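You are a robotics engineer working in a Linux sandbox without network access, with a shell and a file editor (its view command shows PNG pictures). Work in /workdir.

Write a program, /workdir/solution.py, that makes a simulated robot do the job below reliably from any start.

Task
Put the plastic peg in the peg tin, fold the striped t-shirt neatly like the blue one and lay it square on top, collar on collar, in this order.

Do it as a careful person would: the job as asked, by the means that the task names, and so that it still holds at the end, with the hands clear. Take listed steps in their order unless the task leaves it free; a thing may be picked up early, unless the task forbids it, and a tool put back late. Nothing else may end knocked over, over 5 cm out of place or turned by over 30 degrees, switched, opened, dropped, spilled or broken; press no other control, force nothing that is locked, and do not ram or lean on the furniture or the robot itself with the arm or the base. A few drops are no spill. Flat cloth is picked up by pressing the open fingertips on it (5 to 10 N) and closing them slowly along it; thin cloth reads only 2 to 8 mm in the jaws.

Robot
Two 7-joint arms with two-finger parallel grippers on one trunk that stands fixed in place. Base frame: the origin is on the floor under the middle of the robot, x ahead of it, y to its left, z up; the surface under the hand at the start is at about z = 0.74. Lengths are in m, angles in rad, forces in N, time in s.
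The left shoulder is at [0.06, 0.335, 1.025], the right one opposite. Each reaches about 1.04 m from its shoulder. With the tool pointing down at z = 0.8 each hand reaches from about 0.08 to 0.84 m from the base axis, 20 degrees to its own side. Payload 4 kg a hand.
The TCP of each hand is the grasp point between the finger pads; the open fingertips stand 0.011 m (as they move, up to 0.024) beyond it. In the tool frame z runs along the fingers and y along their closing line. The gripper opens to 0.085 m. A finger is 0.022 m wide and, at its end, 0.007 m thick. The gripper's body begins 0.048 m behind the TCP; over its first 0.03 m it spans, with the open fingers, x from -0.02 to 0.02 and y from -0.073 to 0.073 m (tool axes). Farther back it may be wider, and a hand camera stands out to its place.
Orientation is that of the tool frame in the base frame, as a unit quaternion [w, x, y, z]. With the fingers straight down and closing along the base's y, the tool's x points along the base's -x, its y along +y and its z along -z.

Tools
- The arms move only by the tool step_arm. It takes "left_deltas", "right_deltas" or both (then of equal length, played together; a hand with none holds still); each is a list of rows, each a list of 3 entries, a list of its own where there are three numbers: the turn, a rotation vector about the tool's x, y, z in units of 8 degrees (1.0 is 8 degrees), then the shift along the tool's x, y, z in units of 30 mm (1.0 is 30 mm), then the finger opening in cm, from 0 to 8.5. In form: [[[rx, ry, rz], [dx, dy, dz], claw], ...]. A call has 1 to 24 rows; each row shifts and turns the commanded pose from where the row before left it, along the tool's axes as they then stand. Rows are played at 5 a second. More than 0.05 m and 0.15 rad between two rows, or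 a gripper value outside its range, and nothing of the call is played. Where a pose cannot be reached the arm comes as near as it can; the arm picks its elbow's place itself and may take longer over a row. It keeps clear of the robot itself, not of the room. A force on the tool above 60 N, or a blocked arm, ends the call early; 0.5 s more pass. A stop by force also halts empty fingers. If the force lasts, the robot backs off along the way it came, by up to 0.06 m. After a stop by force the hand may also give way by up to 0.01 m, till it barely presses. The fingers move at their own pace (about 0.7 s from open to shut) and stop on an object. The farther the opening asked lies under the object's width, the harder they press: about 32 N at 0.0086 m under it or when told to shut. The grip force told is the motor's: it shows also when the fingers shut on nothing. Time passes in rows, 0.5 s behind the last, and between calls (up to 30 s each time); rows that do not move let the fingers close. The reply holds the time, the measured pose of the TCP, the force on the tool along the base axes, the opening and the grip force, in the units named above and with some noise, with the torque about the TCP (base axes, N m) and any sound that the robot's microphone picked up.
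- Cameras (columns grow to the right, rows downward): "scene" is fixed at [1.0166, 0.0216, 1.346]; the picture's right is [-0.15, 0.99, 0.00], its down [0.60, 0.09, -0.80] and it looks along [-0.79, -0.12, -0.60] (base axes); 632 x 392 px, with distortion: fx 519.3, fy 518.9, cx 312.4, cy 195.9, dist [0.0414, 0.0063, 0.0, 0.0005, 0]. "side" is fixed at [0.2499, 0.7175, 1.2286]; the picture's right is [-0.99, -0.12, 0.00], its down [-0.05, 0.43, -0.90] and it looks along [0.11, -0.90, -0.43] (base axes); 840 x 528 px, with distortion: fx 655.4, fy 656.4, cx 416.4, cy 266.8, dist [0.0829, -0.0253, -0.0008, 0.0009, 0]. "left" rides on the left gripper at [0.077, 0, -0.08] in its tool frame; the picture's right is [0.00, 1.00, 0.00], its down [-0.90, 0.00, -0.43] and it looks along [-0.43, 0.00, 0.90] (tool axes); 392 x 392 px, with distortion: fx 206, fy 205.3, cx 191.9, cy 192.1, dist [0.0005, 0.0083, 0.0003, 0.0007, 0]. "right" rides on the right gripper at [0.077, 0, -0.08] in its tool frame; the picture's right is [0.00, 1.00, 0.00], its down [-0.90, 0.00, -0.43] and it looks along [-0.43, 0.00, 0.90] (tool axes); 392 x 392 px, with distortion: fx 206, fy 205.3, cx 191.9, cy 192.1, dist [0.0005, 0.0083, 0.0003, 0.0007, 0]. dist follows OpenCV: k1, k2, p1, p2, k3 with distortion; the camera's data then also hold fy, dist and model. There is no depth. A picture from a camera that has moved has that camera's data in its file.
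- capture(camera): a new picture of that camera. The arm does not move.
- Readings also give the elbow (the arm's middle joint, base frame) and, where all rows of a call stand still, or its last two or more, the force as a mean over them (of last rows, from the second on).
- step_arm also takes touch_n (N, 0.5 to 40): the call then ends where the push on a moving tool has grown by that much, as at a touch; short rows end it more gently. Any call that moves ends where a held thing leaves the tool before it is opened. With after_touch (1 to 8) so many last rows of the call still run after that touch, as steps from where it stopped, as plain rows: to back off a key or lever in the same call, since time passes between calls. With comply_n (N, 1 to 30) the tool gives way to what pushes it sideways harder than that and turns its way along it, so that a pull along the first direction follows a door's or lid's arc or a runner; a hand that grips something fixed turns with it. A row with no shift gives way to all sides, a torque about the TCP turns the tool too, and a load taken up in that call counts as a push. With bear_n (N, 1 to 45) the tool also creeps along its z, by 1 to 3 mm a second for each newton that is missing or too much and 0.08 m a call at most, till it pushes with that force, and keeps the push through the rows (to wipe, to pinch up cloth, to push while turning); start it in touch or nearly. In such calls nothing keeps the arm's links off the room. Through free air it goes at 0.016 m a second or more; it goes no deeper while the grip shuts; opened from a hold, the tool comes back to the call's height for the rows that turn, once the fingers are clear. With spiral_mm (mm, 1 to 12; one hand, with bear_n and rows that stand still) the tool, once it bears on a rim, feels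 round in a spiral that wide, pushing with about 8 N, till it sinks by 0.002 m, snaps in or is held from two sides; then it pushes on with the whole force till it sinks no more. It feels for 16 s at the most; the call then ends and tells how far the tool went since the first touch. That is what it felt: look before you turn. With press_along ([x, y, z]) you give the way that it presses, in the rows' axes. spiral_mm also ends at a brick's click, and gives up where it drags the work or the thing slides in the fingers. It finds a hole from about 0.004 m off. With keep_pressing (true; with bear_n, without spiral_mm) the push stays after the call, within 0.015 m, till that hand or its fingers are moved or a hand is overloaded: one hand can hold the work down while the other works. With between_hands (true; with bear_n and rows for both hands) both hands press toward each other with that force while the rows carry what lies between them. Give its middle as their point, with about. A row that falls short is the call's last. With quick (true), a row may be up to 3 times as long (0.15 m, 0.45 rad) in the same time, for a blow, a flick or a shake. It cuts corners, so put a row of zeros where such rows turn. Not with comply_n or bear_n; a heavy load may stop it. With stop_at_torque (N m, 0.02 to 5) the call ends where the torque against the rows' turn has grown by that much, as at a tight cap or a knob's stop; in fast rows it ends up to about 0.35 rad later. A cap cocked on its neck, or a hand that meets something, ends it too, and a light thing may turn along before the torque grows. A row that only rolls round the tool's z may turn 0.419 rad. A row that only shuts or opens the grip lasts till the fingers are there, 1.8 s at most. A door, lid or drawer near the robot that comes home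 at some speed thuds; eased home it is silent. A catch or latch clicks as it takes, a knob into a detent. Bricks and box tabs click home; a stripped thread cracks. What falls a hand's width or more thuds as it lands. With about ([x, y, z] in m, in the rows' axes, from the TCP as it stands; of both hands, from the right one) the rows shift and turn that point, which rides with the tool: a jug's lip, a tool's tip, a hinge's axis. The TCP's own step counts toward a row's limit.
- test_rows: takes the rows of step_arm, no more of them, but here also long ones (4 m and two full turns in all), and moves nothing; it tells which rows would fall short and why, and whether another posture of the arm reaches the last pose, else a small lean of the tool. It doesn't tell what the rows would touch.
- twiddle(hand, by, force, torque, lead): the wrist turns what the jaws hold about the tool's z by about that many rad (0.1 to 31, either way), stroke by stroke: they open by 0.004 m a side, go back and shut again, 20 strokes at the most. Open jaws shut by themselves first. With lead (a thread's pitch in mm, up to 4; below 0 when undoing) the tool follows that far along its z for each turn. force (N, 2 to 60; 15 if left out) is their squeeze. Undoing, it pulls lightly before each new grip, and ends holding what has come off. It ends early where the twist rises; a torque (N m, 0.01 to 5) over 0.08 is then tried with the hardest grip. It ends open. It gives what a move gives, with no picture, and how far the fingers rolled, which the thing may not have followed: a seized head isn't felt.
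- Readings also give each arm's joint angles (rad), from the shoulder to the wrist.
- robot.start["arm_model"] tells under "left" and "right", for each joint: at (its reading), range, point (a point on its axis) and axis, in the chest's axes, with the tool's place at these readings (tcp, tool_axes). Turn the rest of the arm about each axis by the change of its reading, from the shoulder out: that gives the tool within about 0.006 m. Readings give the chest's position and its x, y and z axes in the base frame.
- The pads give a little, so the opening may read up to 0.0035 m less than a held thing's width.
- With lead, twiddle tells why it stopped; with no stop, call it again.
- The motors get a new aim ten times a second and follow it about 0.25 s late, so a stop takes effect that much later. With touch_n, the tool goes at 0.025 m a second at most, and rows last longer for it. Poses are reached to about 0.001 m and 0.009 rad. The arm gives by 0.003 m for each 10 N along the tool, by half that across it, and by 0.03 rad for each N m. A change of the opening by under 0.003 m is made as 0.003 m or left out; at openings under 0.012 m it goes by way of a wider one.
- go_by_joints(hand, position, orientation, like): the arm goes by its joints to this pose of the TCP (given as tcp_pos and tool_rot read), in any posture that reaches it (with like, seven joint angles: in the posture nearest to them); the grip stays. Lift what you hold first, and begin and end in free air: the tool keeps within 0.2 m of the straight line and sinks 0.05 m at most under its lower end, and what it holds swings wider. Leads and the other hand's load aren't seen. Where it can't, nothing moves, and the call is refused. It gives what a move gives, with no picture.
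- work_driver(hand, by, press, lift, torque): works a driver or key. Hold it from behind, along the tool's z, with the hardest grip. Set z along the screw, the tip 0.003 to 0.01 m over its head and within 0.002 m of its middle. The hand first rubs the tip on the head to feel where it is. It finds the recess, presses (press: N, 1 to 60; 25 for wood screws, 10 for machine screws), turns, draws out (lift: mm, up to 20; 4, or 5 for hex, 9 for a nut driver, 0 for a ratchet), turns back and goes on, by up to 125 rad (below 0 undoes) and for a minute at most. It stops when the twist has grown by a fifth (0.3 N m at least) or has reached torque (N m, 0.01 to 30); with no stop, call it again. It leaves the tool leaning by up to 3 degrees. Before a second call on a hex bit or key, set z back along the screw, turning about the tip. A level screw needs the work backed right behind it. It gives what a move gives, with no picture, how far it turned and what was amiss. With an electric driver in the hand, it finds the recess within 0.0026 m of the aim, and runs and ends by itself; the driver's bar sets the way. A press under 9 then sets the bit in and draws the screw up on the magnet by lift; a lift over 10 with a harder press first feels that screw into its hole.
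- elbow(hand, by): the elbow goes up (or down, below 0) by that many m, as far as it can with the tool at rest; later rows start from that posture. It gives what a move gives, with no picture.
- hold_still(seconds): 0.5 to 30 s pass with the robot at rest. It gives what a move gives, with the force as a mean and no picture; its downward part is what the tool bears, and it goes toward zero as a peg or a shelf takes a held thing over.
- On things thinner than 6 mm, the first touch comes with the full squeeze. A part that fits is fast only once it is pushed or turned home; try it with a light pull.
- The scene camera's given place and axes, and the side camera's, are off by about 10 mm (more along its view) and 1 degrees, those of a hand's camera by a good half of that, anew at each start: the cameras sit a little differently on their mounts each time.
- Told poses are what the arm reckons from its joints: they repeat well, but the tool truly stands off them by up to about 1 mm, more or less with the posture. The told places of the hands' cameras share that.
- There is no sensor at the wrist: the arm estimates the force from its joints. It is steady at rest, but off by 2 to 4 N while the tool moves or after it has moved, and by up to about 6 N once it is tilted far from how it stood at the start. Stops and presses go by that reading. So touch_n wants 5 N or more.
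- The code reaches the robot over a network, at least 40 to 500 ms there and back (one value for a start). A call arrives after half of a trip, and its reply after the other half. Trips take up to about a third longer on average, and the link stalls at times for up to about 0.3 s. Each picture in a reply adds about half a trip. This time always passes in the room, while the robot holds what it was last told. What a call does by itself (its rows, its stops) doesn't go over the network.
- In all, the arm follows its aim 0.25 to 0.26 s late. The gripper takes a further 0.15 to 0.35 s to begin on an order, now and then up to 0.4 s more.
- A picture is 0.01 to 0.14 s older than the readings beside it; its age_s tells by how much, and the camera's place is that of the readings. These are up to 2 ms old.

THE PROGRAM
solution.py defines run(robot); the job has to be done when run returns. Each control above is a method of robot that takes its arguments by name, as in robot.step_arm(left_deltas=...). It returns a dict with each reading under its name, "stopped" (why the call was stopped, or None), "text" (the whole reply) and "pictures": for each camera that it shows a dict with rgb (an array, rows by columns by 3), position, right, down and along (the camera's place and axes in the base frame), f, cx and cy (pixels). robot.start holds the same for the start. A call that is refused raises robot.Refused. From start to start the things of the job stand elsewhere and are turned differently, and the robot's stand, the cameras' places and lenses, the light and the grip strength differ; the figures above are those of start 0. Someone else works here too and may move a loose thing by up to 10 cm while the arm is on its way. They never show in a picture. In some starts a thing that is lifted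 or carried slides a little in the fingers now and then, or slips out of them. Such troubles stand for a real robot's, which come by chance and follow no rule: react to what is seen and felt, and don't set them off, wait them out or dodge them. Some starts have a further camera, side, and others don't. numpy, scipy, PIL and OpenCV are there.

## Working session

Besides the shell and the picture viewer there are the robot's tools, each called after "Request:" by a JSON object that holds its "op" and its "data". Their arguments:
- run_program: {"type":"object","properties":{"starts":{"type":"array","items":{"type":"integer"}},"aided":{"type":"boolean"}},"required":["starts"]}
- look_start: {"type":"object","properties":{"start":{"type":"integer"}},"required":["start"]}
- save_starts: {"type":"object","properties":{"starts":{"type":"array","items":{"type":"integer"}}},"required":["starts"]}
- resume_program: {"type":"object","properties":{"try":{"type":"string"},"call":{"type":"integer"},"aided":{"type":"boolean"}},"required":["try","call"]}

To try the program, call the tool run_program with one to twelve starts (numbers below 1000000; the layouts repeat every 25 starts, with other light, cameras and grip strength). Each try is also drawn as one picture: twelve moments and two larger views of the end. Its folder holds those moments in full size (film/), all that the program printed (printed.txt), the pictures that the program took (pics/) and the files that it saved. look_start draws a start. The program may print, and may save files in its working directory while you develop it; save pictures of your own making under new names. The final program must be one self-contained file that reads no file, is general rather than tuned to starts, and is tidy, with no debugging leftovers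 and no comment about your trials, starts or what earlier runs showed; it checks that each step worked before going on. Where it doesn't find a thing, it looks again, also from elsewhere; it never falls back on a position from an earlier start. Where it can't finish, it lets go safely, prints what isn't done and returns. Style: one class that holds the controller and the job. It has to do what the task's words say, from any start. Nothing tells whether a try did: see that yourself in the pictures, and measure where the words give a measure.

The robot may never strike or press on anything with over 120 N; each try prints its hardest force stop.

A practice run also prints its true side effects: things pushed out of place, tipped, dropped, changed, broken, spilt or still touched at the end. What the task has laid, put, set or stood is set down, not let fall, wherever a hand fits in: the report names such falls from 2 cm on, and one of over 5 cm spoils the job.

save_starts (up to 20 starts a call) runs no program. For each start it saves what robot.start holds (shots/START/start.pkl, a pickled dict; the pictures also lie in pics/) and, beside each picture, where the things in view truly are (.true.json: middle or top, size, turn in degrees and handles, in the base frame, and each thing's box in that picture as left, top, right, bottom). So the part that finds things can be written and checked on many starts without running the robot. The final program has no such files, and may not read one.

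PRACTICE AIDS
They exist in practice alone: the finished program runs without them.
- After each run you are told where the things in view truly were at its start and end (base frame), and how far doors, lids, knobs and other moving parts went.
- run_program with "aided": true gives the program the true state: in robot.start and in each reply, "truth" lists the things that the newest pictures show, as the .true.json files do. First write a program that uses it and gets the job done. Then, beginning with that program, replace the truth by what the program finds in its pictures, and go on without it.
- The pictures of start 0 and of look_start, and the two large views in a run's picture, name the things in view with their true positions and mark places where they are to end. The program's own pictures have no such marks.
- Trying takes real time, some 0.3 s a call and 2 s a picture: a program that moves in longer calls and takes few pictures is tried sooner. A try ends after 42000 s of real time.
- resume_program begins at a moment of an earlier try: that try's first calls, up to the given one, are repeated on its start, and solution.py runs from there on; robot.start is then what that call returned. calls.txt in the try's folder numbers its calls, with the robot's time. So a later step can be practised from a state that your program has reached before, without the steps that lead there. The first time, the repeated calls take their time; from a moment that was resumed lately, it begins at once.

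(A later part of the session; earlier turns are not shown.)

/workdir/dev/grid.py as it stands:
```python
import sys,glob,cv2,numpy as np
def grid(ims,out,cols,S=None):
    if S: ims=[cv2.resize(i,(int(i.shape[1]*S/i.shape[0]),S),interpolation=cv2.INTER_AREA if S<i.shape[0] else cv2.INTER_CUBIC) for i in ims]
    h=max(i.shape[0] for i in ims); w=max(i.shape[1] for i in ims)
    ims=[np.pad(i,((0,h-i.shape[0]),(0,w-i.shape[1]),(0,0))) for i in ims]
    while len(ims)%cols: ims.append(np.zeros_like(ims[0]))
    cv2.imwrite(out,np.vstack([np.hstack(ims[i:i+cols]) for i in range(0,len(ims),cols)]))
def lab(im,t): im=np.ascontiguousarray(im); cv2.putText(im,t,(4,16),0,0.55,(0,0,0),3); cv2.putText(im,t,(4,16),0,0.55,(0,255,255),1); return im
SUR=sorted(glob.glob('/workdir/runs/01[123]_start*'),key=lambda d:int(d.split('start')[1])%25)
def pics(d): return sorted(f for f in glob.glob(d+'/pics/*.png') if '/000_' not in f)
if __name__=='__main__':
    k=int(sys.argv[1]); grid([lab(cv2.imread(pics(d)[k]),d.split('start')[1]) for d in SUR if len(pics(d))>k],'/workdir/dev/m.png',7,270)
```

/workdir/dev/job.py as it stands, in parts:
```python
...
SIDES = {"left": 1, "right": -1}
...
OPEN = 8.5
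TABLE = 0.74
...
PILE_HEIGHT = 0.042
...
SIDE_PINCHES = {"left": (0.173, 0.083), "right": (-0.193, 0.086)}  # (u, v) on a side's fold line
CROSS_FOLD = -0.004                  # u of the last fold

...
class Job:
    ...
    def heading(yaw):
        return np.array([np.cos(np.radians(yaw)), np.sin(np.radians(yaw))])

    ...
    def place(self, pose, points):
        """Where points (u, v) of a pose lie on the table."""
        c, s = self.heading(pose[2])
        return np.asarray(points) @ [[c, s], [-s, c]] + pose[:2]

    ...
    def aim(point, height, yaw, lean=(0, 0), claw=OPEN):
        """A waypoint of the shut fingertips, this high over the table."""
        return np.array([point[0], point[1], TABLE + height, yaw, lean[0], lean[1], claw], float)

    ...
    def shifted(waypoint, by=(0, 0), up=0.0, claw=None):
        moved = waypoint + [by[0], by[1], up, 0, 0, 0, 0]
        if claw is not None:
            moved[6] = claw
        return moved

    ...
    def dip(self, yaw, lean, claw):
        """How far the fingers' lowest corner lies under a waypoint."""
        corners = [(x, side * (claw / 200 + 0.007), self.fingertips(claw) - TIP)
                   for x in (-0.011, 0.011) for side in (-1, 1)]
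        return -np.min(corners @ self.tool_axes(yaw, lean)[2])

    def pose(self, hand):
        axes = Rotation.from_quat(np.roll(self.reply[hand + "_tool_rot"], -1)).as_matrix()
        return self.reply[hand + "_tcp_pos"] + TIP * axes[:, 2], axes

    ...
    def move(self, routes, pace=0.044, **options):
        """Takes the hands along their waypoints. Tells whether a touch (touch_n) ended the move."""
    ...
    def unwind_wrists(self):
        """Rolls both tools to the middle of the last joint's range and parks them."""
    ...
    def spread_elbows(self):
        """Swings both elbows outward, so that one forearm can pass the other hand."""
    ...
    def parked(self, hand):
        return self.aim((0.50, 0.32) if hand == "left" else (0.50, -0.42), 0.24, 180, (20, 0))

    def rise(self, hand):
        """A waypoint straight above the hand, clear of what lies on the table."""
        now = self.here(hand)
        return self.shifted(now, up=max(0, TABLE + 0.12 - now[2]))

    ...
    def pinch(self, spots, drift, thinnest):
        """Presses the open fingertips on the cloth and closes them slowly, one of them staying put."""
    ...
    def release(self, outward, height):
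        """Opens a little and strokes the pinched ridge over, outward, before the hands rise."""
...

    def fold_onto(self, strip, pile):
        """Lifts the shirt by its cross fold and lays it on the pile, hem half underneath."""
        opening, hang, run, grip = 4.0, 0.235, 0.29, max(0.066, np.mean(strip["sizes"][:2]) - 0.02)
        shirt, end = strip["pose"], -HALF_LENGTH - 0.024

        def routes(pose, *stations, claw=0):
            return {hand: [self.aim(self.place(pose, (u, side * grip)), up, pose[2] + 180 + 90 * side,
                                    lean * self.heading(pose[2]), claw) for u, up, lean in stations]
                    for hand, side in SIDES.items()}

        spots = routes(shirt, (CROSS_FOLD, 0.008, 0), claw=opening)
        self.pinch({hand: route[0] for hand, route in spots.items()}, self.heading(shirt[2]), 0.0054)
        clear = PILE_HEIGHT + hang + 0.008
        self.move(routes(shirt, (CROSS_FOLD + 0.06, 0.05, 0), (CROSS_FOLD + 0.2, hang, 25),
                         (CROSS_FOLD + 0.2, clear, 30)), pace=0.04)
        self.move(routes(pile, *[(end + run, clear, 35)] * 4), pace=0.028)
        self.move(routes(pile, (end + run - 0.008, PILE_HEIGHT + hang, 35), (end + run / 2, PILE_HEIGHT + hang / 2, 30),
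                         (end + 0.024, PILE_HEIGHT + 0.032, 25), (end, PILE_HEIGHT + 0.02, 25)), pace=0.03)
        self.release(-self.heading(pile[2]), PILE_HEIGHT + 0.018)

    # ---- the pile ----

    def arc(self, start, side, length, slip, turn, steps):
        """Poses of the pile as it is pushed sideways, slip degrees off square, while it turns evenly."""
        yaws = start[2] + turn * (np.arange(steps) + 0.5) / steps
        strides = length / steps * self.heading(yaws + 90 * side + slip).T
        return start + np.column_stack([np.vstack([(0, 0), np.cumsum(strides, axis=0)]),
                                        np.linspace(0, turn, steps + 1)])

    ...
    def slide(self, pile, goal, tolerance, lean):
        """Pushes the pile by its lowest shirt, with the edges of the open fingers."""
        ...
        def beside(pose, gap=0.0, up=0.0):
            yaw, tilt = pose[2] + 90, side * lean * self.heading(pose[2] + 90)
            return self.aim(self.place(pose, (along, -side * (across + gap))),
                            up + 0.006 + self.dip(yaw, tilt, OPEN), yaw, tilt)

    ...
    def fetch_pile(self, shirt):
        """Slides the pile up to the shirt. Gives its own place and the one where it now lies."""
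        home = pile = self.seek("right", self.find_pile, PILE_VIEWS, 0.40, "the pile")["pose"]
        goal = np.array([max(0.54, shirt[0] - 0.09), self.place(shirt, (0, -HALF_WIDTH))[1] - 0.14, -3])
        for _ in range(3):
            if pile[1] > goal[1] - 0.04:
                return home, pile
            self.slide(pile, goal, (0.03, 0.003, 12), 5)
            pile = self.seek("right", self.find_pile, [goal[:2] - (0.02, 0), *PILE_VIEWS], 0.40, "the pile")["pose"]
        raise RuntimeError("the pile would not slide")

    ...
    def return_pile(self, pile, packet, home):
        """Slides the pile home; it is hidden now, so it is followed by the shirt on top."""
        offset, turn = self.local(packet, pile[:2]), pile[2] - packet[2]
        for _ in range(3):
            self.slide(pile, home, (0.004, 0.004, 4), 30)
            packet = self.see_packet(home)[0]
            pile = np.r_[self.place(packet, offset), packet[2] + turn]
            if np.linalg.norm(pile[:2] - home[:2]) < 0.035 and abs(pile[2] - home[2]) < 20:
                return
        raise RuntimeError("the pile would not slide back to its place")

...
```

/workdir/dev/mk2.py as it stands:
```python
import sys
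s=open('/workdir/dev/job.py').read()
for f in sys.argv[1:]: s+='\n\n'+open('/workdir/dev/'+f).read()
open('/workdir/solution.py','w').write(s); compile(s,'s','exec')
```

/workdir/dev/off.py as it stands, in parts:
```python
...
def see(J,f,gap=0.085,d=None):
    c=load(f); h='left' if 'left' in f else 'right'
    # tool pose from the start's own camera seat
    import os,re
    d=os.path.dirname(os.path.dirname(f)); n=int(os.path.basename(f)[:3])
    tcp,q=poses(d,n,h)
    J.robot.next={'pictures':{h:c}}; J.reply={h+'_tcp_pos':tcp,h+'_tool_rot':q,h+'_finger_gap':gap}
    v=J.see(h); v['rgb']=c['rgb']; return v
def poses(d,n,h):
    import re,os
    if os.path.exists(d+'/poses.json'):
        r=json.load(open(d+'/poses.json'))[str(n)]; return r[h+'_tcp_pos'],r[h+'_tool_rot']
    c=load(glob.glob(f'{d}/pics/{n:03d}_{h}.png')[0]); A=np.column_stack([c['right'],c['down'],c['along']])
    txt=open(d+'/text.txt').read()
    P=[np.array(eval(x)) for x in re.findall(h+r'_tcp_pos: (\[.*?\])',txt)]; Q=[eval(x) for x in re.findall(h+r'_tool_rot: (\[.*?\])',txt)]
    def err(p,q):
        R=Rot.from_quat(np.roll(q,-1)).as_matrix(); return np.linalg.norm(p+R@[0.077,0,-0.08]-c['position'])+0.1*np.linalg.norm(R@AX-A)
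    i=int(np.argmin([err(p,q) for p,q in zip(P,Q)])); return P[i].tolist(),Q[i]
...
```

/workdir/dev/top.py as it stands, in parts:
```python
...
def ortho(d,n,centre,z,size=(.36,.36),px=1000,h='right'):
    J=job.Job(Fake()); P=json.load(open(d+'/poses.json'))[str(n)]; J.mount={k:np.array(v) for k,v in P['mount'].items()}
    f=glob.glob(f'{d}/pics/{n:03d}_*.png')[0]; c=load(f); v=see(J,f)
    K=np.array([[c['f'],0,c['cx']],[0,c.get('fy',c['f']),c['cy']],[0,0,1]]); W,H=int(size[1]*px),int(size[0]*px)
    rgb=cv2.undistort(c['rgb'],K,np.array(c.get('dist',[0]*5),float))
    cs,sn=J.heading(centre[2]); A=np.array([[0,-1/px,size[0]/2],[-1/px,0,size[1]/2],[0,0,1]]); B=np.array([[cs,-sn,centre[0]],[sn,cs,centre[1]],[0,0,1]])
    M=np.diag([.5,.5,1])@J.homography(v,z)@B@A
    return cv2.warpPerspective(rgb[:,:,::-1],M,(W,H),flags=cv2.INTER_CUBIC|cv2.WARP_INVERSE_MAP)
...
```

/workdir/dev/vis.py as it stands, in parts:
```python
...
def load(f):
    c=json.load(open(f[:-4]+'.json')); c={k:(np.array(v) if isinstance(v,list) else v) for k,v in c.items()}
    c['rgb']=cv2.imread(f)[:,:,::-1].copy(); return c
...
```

View /workdir/dev/m.png

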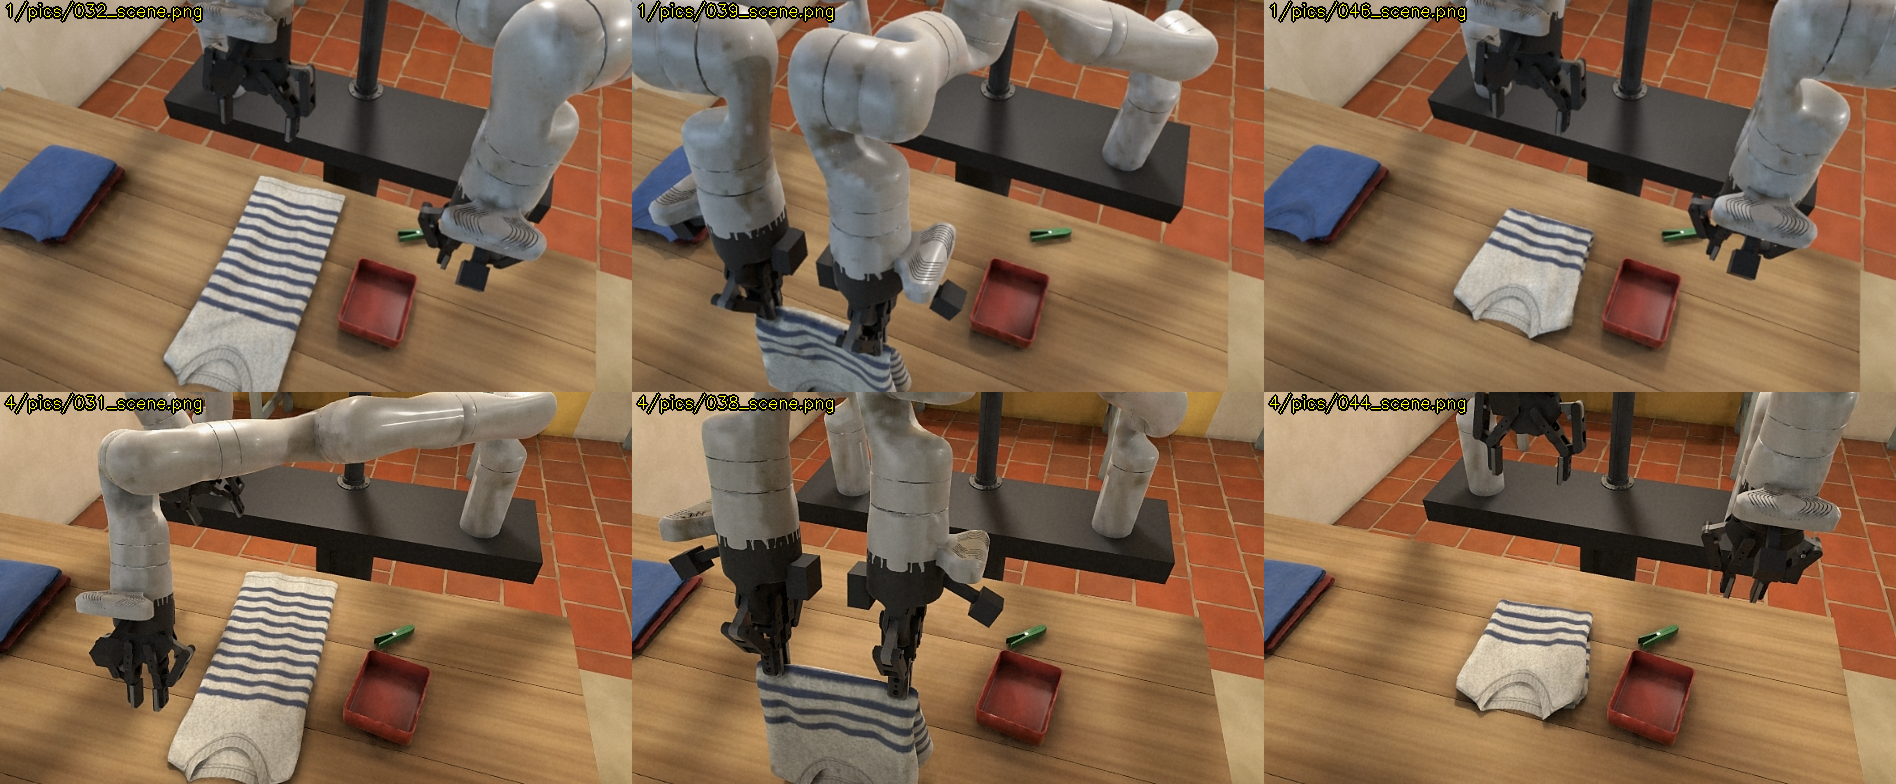

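```bash
cd /workdir/dev; python3 - <<'E'
s=open('top.py').read()
s=s.replace("f=glob.glob(f'{d}/pics/{n:03d}_*.png')[0]; c=load(f); v=see(J,f)","f=fileof(d,n); c=load(f); v=see(J,f)")
open('top.py','w').write(s)
s=open('off.py').read()
s=s.replace("""        r=json.load(open(d+'/poses.json'))[str(n)]; return""","""        P=json.load(open(d+'/poses.json')); r=list(P.values())[[int(os.path.basename(f)[:3]) for f in files(d)].index(n)]; return""")
s+='''def files(d): return sorted(f for f in glob.glob(d+'/pics/*.png') if '/000_' not in f)
def fileof(d,n): return files(d)[list(json.load(open(d+'/poses.json'))).index(str(n))]
'''
open('off.py','w').write(s)
E
rm m.png; python3 top.py m.png ../runs/019_start*
```

```text
(no output)
```

View /workdir/dev/m.png

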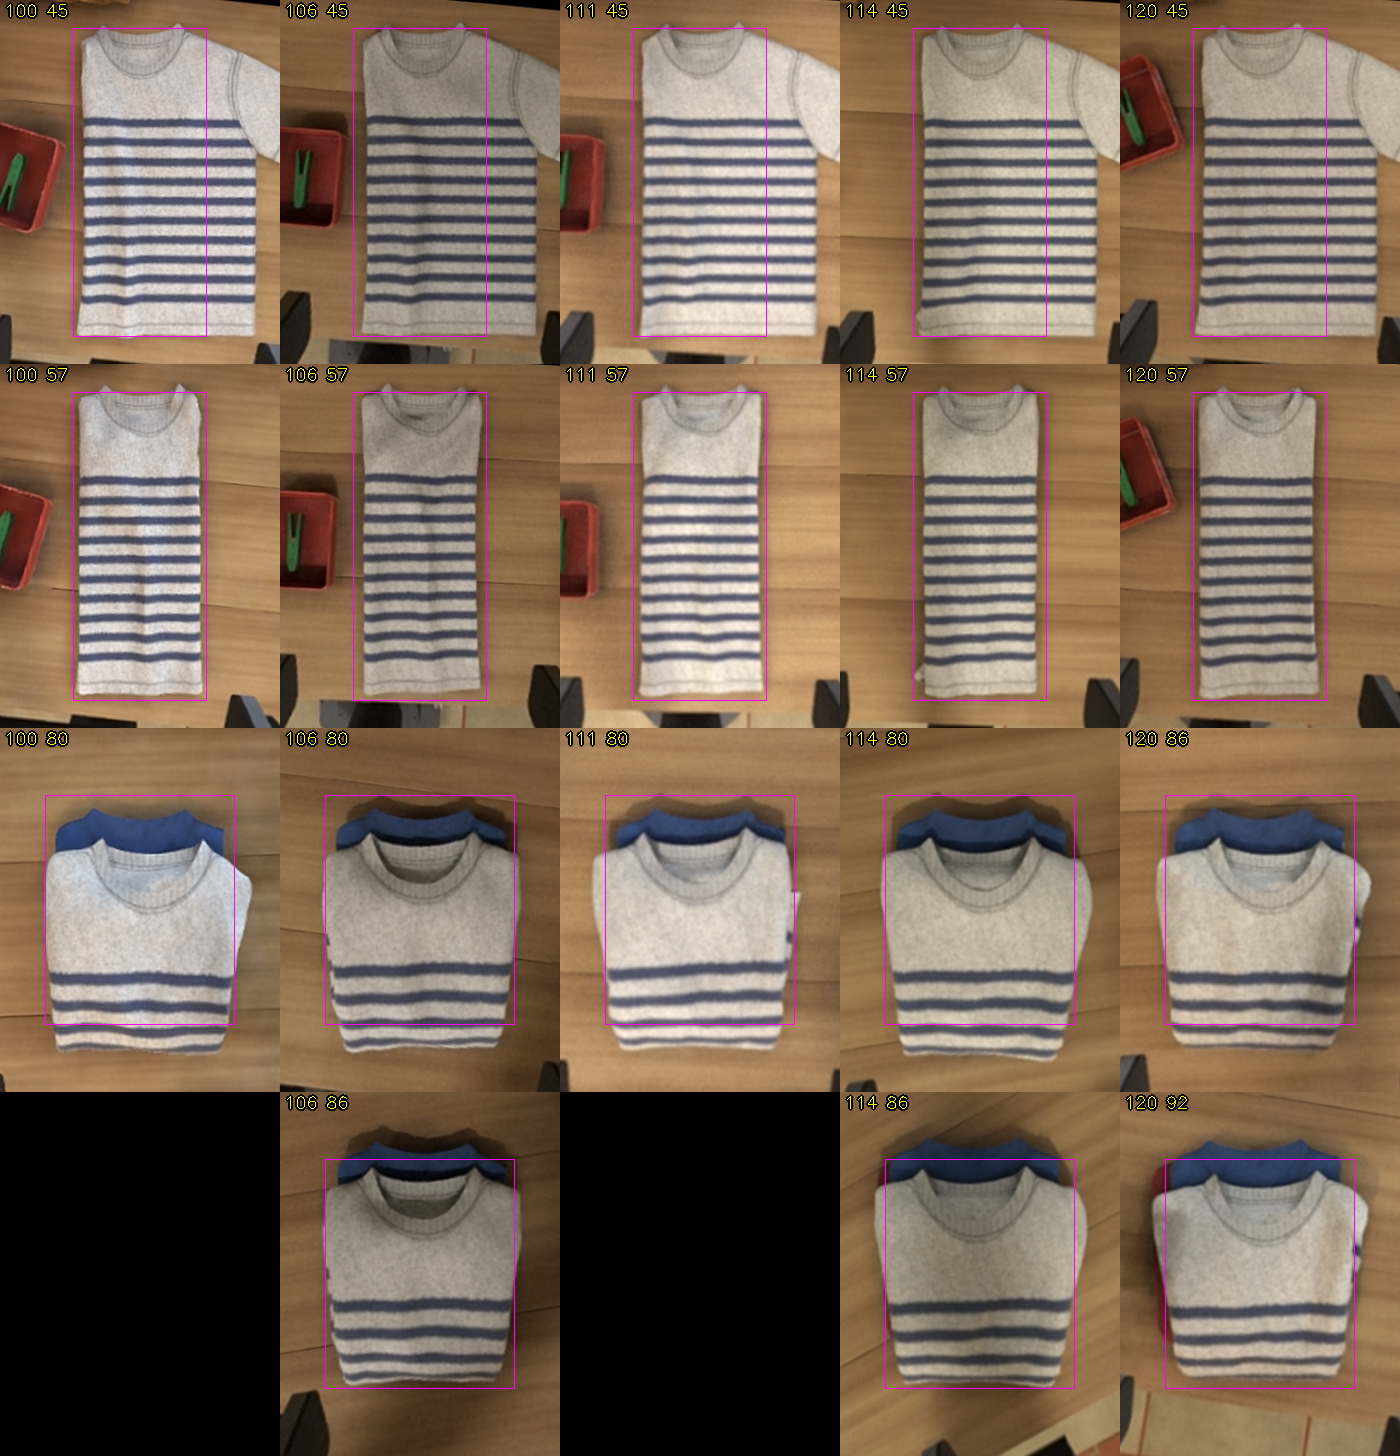

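```bash
cd /workdir/dev; python3 - <<'E'
from off import *
from grid import *
ims=[]
for s in (106,111,114):
    d=f'../runs/019_start{s}'; F=[f for f in files(d) if 'scene' in f or 'side' in f]; n=6 if any('side' in f for f in F) else 3
    print(s,n)
    for f in F[-n:]: ims.append(lab(cv2.resize(cv2.imread(f),(560,350),interpolation=cv2.INTER_AREA),f'{s} {f[-13:]}'))
grid(ims,'m.png',3)
E
```

```text
106 6
111 6
114 6
```

View /workdir/dev/m.png

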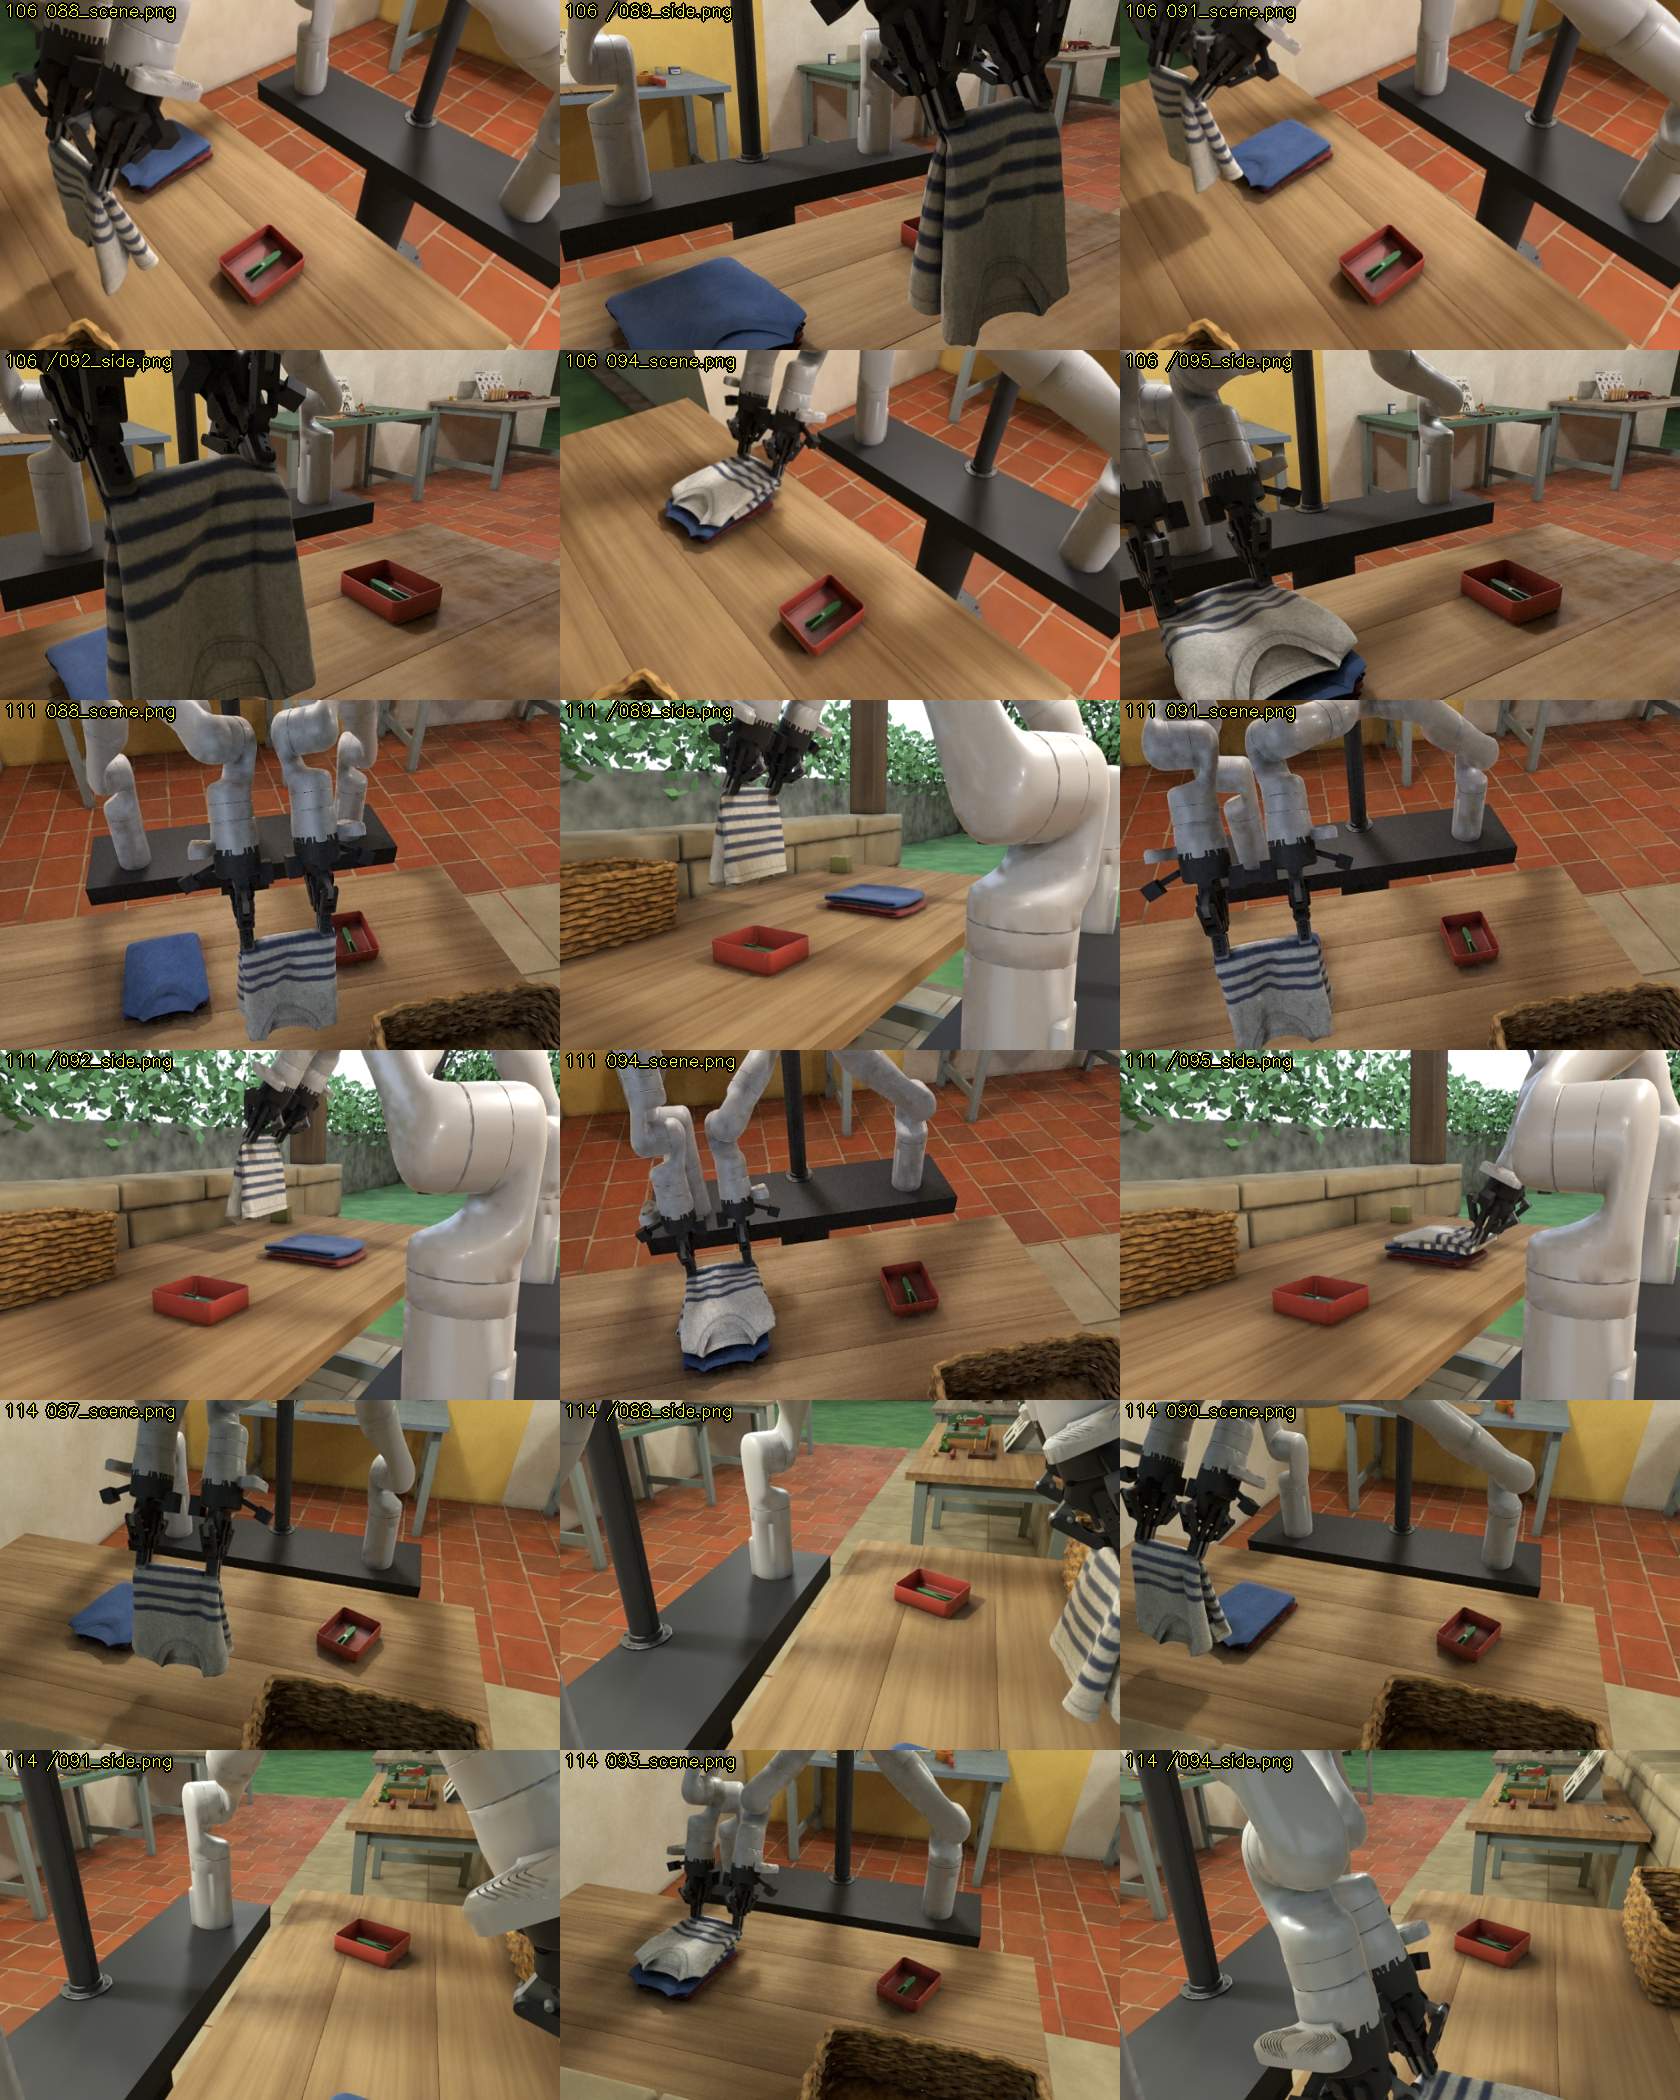

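```bash
cd /workdir/dev
python3 - <<'E'
s=open('job.py').read()
a=s.index('    def fold_onto(self'); b=s.index('    # ---- the pile ----')
s=s[:a]+'''    def fold_onto(self, strip, pile):
        """Lifts the shirt by its cross fold and lays it on the pile, hem half underneath."""
        opening, hang, run = 4.0, 0.235, 0.28
        shirt, end = strip["pose"], -0.112

        def routes(pose, *stations, claw=0):
            return {hand: [self.aim(self.place(pose, (u, side * GRIP)), up, pose[2] + 180 + 90 * side,
                                    self.place((0, 0, pose[2]), (lean, -side * tilt)), claw)
                           for u, up, lean, tilt in stations] for hand, side in SIDES.items()}

        spots = routes(shirt, (CROSS_FOLD, 0.008 + 0.011 * np.sin(np.radians(TILT)), 0, TILT), claw=opening)
        self.pinch({hand: route[0] for hand, route in spots.items()}, self.heading(shirt[2]), 0.0054)
        clear = PILE_HEIGHT + hang + 0.008
        self.move(routes(shirt, (CROSS_FOLD + 0.06, 0.05, 0, ROLL), (CROSS_FOLD + 0.2, hang, 25, ROLL),
                         (CROSS_FOLD + 0.2, clear, 30, ROLL)), pace=0.04)
        self.move(routes(pile, *[(end + run, clear, 35, ROLL)] * 4), pace=0.028)
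        self.move(routes(pile, (end + run - 0.008, PILE_HEIGHT + hang, 35, ROLL),
                         (end + run / 2, PILE_HEIGHT + hang / 2, 30, ROLL),
                         (end + 0.024, PILE_HEIGHT + 0.032, 25, TILT), (end, PILE_HEIGHT + 0.02, 25, TILT)), pace=0.03)
        self.release(-self.heading(pile[2]), PILE_HEIGHT + 0.018)

'''+s[b:]
s=s.replace("CROSS_FOLD = -0.004                  # u of the last fold","CROSS_FOLD = -0.011                  # u of the last fold\nGRIP, TILT, ROLL = 0.04, 14, 14")
s=s.replace("up + 0.006 + self.dip(yaw, tilt, OPEN)","up + 0.0035 + self.dip(yaw, tilt, OPEN)")
s=s.replace("self.slide(pile, home, (0.004, 0.004, 4), 30)","self.slide(pile, home, (0.004, 0.004, 4), 16)")
s=s.replace("max(0.54, shirt[0] - 0.09)","max(0.52, shirt[0] - 0.11)")
open('job.py','w').write(s)
E
cat > dry2.py <<'E'
# dry test of close grips
_J2=Job
class Job(_J2):
    def work(s):
        global TABLE,GRIP,TILT,ROLL
        s.stage='go'; s.unwind_wrists(); s.spread_elbows(); s.air=True; TABLE+=.06
        for GRIP,TILT,ROLL in((.045,10,10),(.038,13,13),(.03,18,18),(.022,22,22),(.066,0,25)):
            print(GRIP,TILT,ROLL); s.fold_onto({'pose':np.array([.5,-.02,3])},np.array([.52,-.25,-3])); s.move({h:[s.shifted(s.rise(h),(0,.04*k)),s.parked(h)] for h,k in SIDES.items()})
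E
python3 mk2.py dry.py dry2.py log.py; for s in 100 106 111 114 120; do grep -E '^64 ' ../runs/019_start$s/log.txt | cut -c1-40; done; sed -n 60,68p ../runs/019_start111/calls.txt
```

```text
64 [137.2] fetch_pile/seek/look l:[0.5, 
64 [127.0] fetch_pile/seek/look l:[0.501
64 [130.1] fetch_pile/seek/look l:[0.499
64 [116.9] fetch_pile/seek/look l:[0.5, 
64 [123.0] fetch_pile/seek/look l:[0.499
60 118.6 s step_arm
61 121.1 s step_arm
62 124.6 s step_arm
63 126.8 s step_arm
64 130.1 s step_arm
65 130.3 s capture
66 135.0 s step_arm
67 136.2 s step_arm
68 138.9 s step_arm
```

Request:
{"op": "run_program", "data": {"starts": [111]}}

```text
start 111: the program ran to its end; ended at 138 s after 44 calls; force stops 0; side effects: none; picture: runs/020_start111/film.png
truly, at the start (base frame, m): plastic peg middle [0.329, 0.226, 0.748], turned -62.0 degrees; peg tin top [0.5, 0.19, 0.744], turned -90.0 degrees; striped t-shirt middle [0.531, -0.131, 0.742], its own corners (two of the hem, then the upper outer ends) [[0.291, 0.023, 0.742], [0.309, -0.309, 0.742], [0.659, -0.376, 0.743], [0.632, 0.127, 0.743]], the middle of its top edge [0.734, -0.12, 0.742], 100% lying open; peg tin middle [0.5, 0.19, 0.76], turned -90.0 degrees
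truly, at the end (base frame, m): plastic peg middle [0.329, 0.226, 0.748], turned -62.0 degrees; peg tin top [0.5, 0.19, 0.744], turned -90.0 degrees; striped t-shirt middle [0.531, -0.131, 0.742], its own corners (two of the hem, then the upper outer ends) [[0.291, 0.023, 0.742], [0.309, -0.309, 0.742], [0.659, -0.376, 0.743], [0.632, 0.127, 0.743]], the middle of its top edge [0.734, -0.12, 0.742], 100% lying open; folded blue t-shirt middle [0.508, -0.494, 0.771], turned -88.0 degrees; folded red t-shirt middle [0.506, -0.49, 0.75], turned -91.0 degrees; peg tin middle [0.5, 0.19, 0.76], turned -90.0 degrees
0.045 10 10
0.038 13 13
0.03 18 18
0.022 22 22
0.066 0 25
```

```bash
cd /workdir/dev; cat > var.py <<'E'
# var.py "27:GRIP=..;TILT=.." ... -> v.py: sets globals by start (start.pkl must exist in shots)
import sys,pickle
T=[]
for a in sys.argv[1:]:
    n,c=a.split(':',1); s=pickle.load(open(f'/workdir/shots/{n}/start.pkl','rb')); T.append((list(s['left_tcp_pos'])+list(s['right_tcp_pos']),c))
open('/workdir/dev/v.py','w').write(f'''_T={T!r}
_run=run
def run(robot):
    k=np.r_[robot.start['left_tcp_pos'],robot.start['right_tcp_pos']]; c=min(_T,key=lambda t:np.linalg.norm(k-t[0]))[1]; print(c); exec(c,globals()); _run(robot)
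''')
E
python3 var.py "27:GRIP,TILT,ROLL=.045,10,10" "28:GRIP,TILT,ROLL=.03,18,18" "38:GRIP,TILT,ROLL=.038,13,13" "16:GRIP,TILT,ROLL=.066,0,25" "19:GRIP,TILT,ROLL=.045,10,28" "22:GRIP,TILT,ROLL=.022,22,22"; cp job.py job_021.py; python3 mk2.py log.py v.py; tail -5 ../solution.py | cut -c1-200
```

```text
_T=[([0.4946, 0.3217, 1.0675, 0.444, -0.1186, 1.0582], 'GRIP,TILT,ROLL=.045,10,10'), ([0.4399, 0.417, 1.0717, 0.4552, -0.0661, 0.9747], 'GRIP,TILT,ROLL=.03,18,18'), ([0.4214, 0.183, 1.0757, 0.4294, -0
_run=run
def run(robot):
    k=np.r_[robot.start['left_tcp_pos'],robot.start['right_tcp_pos']]; c=min(_T,key=lambda t:np.linalg.norm(k-t[0]))[1]; print(c); exec(c,globals()); _run(robot)
```

Request:
{"op": "run_program", "data": {"starts": [27,28,38,16,19,22], "aided": true}}

```text
start 27: the program ran to its end; ended at 170 s after 90 calls; force stops 0; side effects: none; picture: runs/021_start27/film.png
truly, at the start (base frame, m): plastic peg middle [0.407, 0.334, 0.748], turned 123.0 degrees; peg tin top [0.407, 0.188, 0.744], turned -78.0 degrees; striped t-shirt middle [0.457, -0.129, 0.742], its own corners (two of the hem, then the upper outer ends) [[0.217, 0.025, 0.742], [0.235, -0.307, 0.742], [0.585, -0.375, 0.743], [0.558, 0.129, 0.743]], the middle of its top edge [0.66, -0.118, 0.742], 100% lying open; peg tin middle [0.407, 0.188, 0.76], turned -78.0 degrees; washing basket middle [0.82, 0.31, 0.81], turned -90.0 degrees
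truly, at the end (base frame, m): plastic peg middle [0.41, 0.187, 0.752], turned -168.0 degrees; peg tin top [0.407, 0.188, 0.744], turned -78.0 degrees; striped t-shirt middle [0.49, -0.563, 0.797], its own corners (two of the hem, then the upper outer ends) [[0.562, -0.54, 0.785], [0.576, -0.615, 0.79], [0.54, -0.534, 0.805], [0.553, -0.523, 0.806]], the middle of its top edge [0.609, -0.583, 0.783], 28% lying open; folded blue t-shirt middle [0.516, -0.566, 0.771], turned -93.0 degrees; peg tin middle [0.407, 0.188, 0.76], turned -78.0 degrees; folded red t-shirt middle [0.514, -0.569, 0.75], turned -94.0 degrees; washing basket middle [0.82, 0.31, 0.81], turned -90.0 degrees
GRIP,TILT,ROLL=.045,10,10
packet [-14.  -3.] -2.4 [239. 202.] 2

start 28: the program ran to its end; ended at 148 s after 86 calls; force stops 0; side effects: none; picture: runs/021_start28/film.png
truly, at the start (base frame, m): plastic peg middle [0.36, 0.327, 0.748], turned -156.0 degrees; peg tin top [0.517, 0.3, 0.744], turned -85.0 degrees; striped t-shirt middle [0.493, -0.065, 0.742], its own corners (two of the hem, then the upper outer ends) [[0.253, 0.089, 0.742], [0.27, -0.243, 0.742], [0.621, -0.311, 0.743], [0.595, 0.193, 0.743]], the middle of its top edge [0.696, -0.054, 0.742], 100% lying open; peg tin middle [0.517, 0.3, 0.76], turned -85.0 degrees
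truly, at the end (base frame, m): plastic peg middle [0.52, 0.298, 0.752], turned -175.0 degrees; peg tin top [0.517, 0.3, 0.744], turned -85.0 degrees; striped t-shirt middle [0.353, -0.482, 0.796], its own corners (two of the hem, then the upper outer ends) [[0.447, -0.434, 0.785], [0.445, -0.52, 0.787], [0.404, -0.471, 0.799], [0.403, -0.443, 0.818]], the middle of its top edge [0.462, -0.512, 0.783], 27% lying open; peg tin middle [0.517, 0.3, 0.76], turned -85.0 degrees; folded blue t-shirt middle [0.381, -0.486, 0.771], turned -92.0 degrees; folded red t-shirt middle [0.377, -0.489, 0.75], turned -93.0 degrees; washing basket middle [0.82, 0.36, 0.81], turned -90.0 degrees
GRIP,TILT,ROLL=.03,18,18
packet [-21.  -3.] -6.2 [235. 194.] 3

start 38: the program ran to its end; ended at 172 s after 86 calls; force stops 0; side effects: none; picture: runs/021_start38/film.png
truly, at the start (base frame, m): plastic peg middle [0.466, 0.13, 0.748], turned -103.0 degrees; peg tin top [0.578, 0.231, 0.744], turned -94.0 degrees; striped t-shirt middle [0.643, -0.115, 0.742], its own corners (two of the hem, then the upper outer ends) [[0.403, 0.039, 0.742], [0.421, -0.293, 0.742], [0.771, -0.361, 0.743], [0.745, 0.143, 0.743]], the middle of its top edge [0.846, -0.104, 0.742], 100% lying open; peg tin middle [0.578, 0.231, 0.76], turned -94.0 degrees
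truly, at the end (base frame, m): plastic peg middle [0.58, 0.23, 0.752], turned -3.0 degrees; peg tin top [0.578, 0.231, 0.744], turned -94.0 degrees; striped t-shirt middle [0.588, -0.534, 0.796], its own corners (two of the hem, then the upper outer ends) [[0.666, -0.505, 0.789], [0.663, -0.572, 0.786], [0.645, -0.519, 0.799], [0.663, -0.498, 0.809]], the middle of its top edge [0.702, -0.567, 0.783], 29% lying open; folded blue t-shirt middle [0.606, -0.54, 0.771], turned -98.0 degrees; peg tin middle [0.578, 0.231, 0.76], turned -94.0 degrees; folded red t-shirt middle [0.607, -0.546, 0.75], turned -104.0 degrees
GRIP,TILT,ROLL=.038,13,13
packet [-8. -3.] -0.5 [240. 206.] 2

start 16: the program ran to its end; ended at 171 s after 88 calls; force stops 0; side effects: none; picture: runs/021_start16/film.png
truly, at the start (base frame, m): plastic peg middle [0.442, -0.018, 0.748], turned 30.0 degrees; peg tin top [0.664, 0.144, 0.744], turned -88.0 degrees; striped t-shirt middle [0.643, -0.215, 0.742], its own corners (two of the hem, then the upper outer ends) [[0.403, -0.061, 0.742], [0.42, -0.393, 0.742], [0.771, -0.461, 0.743], [0.745, 0.043, 0.743]], the middle of its top edge [0.846, -0.204, 0.742], 100% lying open; peg tin middle [0.664, 0.144, 0.76], turned -88.0 degrees; folded blue t-shirt middle [0.619, -0.599, 0.771], turned -95.0 degrees; folded red t-shirt middle [0.617, -0.601, 0.75], turned -97.0 degrees
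truly, at the end (base frame, m): plastic peg middle [0.657, 0.145, 0.752], turned 2.0 degrees; peg tin top [0.664, 0.144, 0.744], turned -88.0 degrees; striped t-shirt middle [0.586, -0.593, 0.796], its own corners (two of the hem, then the upper outer ends) [[0.652, -0.575, 0.786], [0.653, -0.632, 0.789], [0.644, -0.585, 0.801], [0.661, -0.562, 0.801]], the middle of its top edge [0.702, -0.61, 0.783], 29% lying open; folded blue t-shirt middle [0.612, -0.595, 0.771], turned -95.0 degrees; folded red t-shirt middle [0.611, -0.6, 0.75], turned -96.0 degrees; peg tin middle [0.664, 0.144, 0.76], turned -88.0 degrees
GRIP,TILT,ROLL=.066,0,25
packet [-14.  -3.] 0.4 [238. 209.] 6

start 19: the program ran to its end; ended at 161 s after 86 calls; force stops 0; side effects: none; picture: runs/021_start19/film.png
truly, at the start (base frame, m): plastic peg middle [0.373, 0.142, 0.748], turned 109.0 degrees; peg tin top [0.551, 0.152, 0.744], turned -81.0 degrees; striped t-shirt middle [0.593, -0.165, 0.742], its own corners (two of the hem, then the upper outer ends) [[0.353, -0.011, 0.742], [0.37, -0.343, 0.742], [0.721, -0.411, 0.743], [0.695, 0.093, 0.743]], the middle of its top edge [0.796, -0.154, 0.742], 100% lying open; peg tin middle [0.551, 0.152, 0.76], turned -81.0 degrees; folded blue t-shirt middle [0.579, -0.574, 0.771], turned -65.0 degrees; folded red t-shirt middle [0.576, -0.574, 0.75], turned -68.0 degrees
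truly, at the end (base frame, m): plastic peg middle [0.551, 0.152, 0.752], turned -171.0 degrees; peg tin top [0.551, 0.152, 0.744], turned -81.0 degrees; striped t-shirt middle [0.553, -0.574, 0.799], its own corners (two of the hem, then the upper outer ends) [[0.614, -0.547, 0.803], [0.617, -0.569, 0.803], [0.597, -0.54, 0.809], [0.588, -0.502, 0.808]], the middle of its top edge [0.663, -0.527, 0.783], 27% lying open; folded blue t-shirt middle [0.578, -0.571, 0.771], turned -69.0 degrees; folded red t-shirt middle [0.576, -0.573, 0.75], turned -69.0 degrees; peg tin middle [0.551, 0.152, 0.76], turned -81.0 degrees
GRIP,TILT,ROLL=.045,10,28
packet [-11.   3.] 1.9 [240. 184.] 2

start 22: the program ran to its end; ended at 187 s after 86 calls; force stops 0; side effects: none; picture: runs/021_start22/film.png
truly, at the start (base frame, m): plastic peg middle [0.378, 0.031, 0.748], turned 54.0 degrees; peg tin top [0.469, 0.165, 0.744], turned -94.0 degrees; striped t-shirt middle [0.479, -0.209, 0.742], its own corners (two of the hem, then the upper outer ends) [[0.241, -0.052, 0.742], [0.255, -0.385, 0.742], [0.604, -0.456, 0.743], [0.583, 0.048, 0.742]], the middle of its top edge [0.682, -0.201, 0.742], 100% lying open; peg tin middle [0.469, 0.165, 0.76], turned -94.0 degrees
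truly, at the end (base frame, m): plastic peg middle [0.468, 0.164, 0.752], turned 177.0 degrees; peg tin top [0.469, 0.165, 0.744], turned -94.0 degrees; striped t-shirt middle [0.452, -0.641, 0.797], its own corners (two of the hem, then the upper outer ends) [[0.524, -0.634, 0.794], [0.534, -0.702, 0.793], [0.505, -0.634, 0.806], [0.525, -0.623, 0.81]], the middle of its top edge [0.559, -0.692, 0.783], 28% lying open; folded blue t-shirt middle [0.477, -0.643, 0.771], turned -105.0 degrees; peg tin middle [0.469, 0.165, 0.76], turned -94.0 degrees; folded red t-shirt middle [0.474, -0.646, 0.75], turned -106.0 degrees; washing basket middle [0.82, 0.21, 0.81], turned -90.0 degrees
GRIP,TILT,ROLL=.022,22,22
packet [-15.  -7.] -4.1 [239. 201.] 2
```

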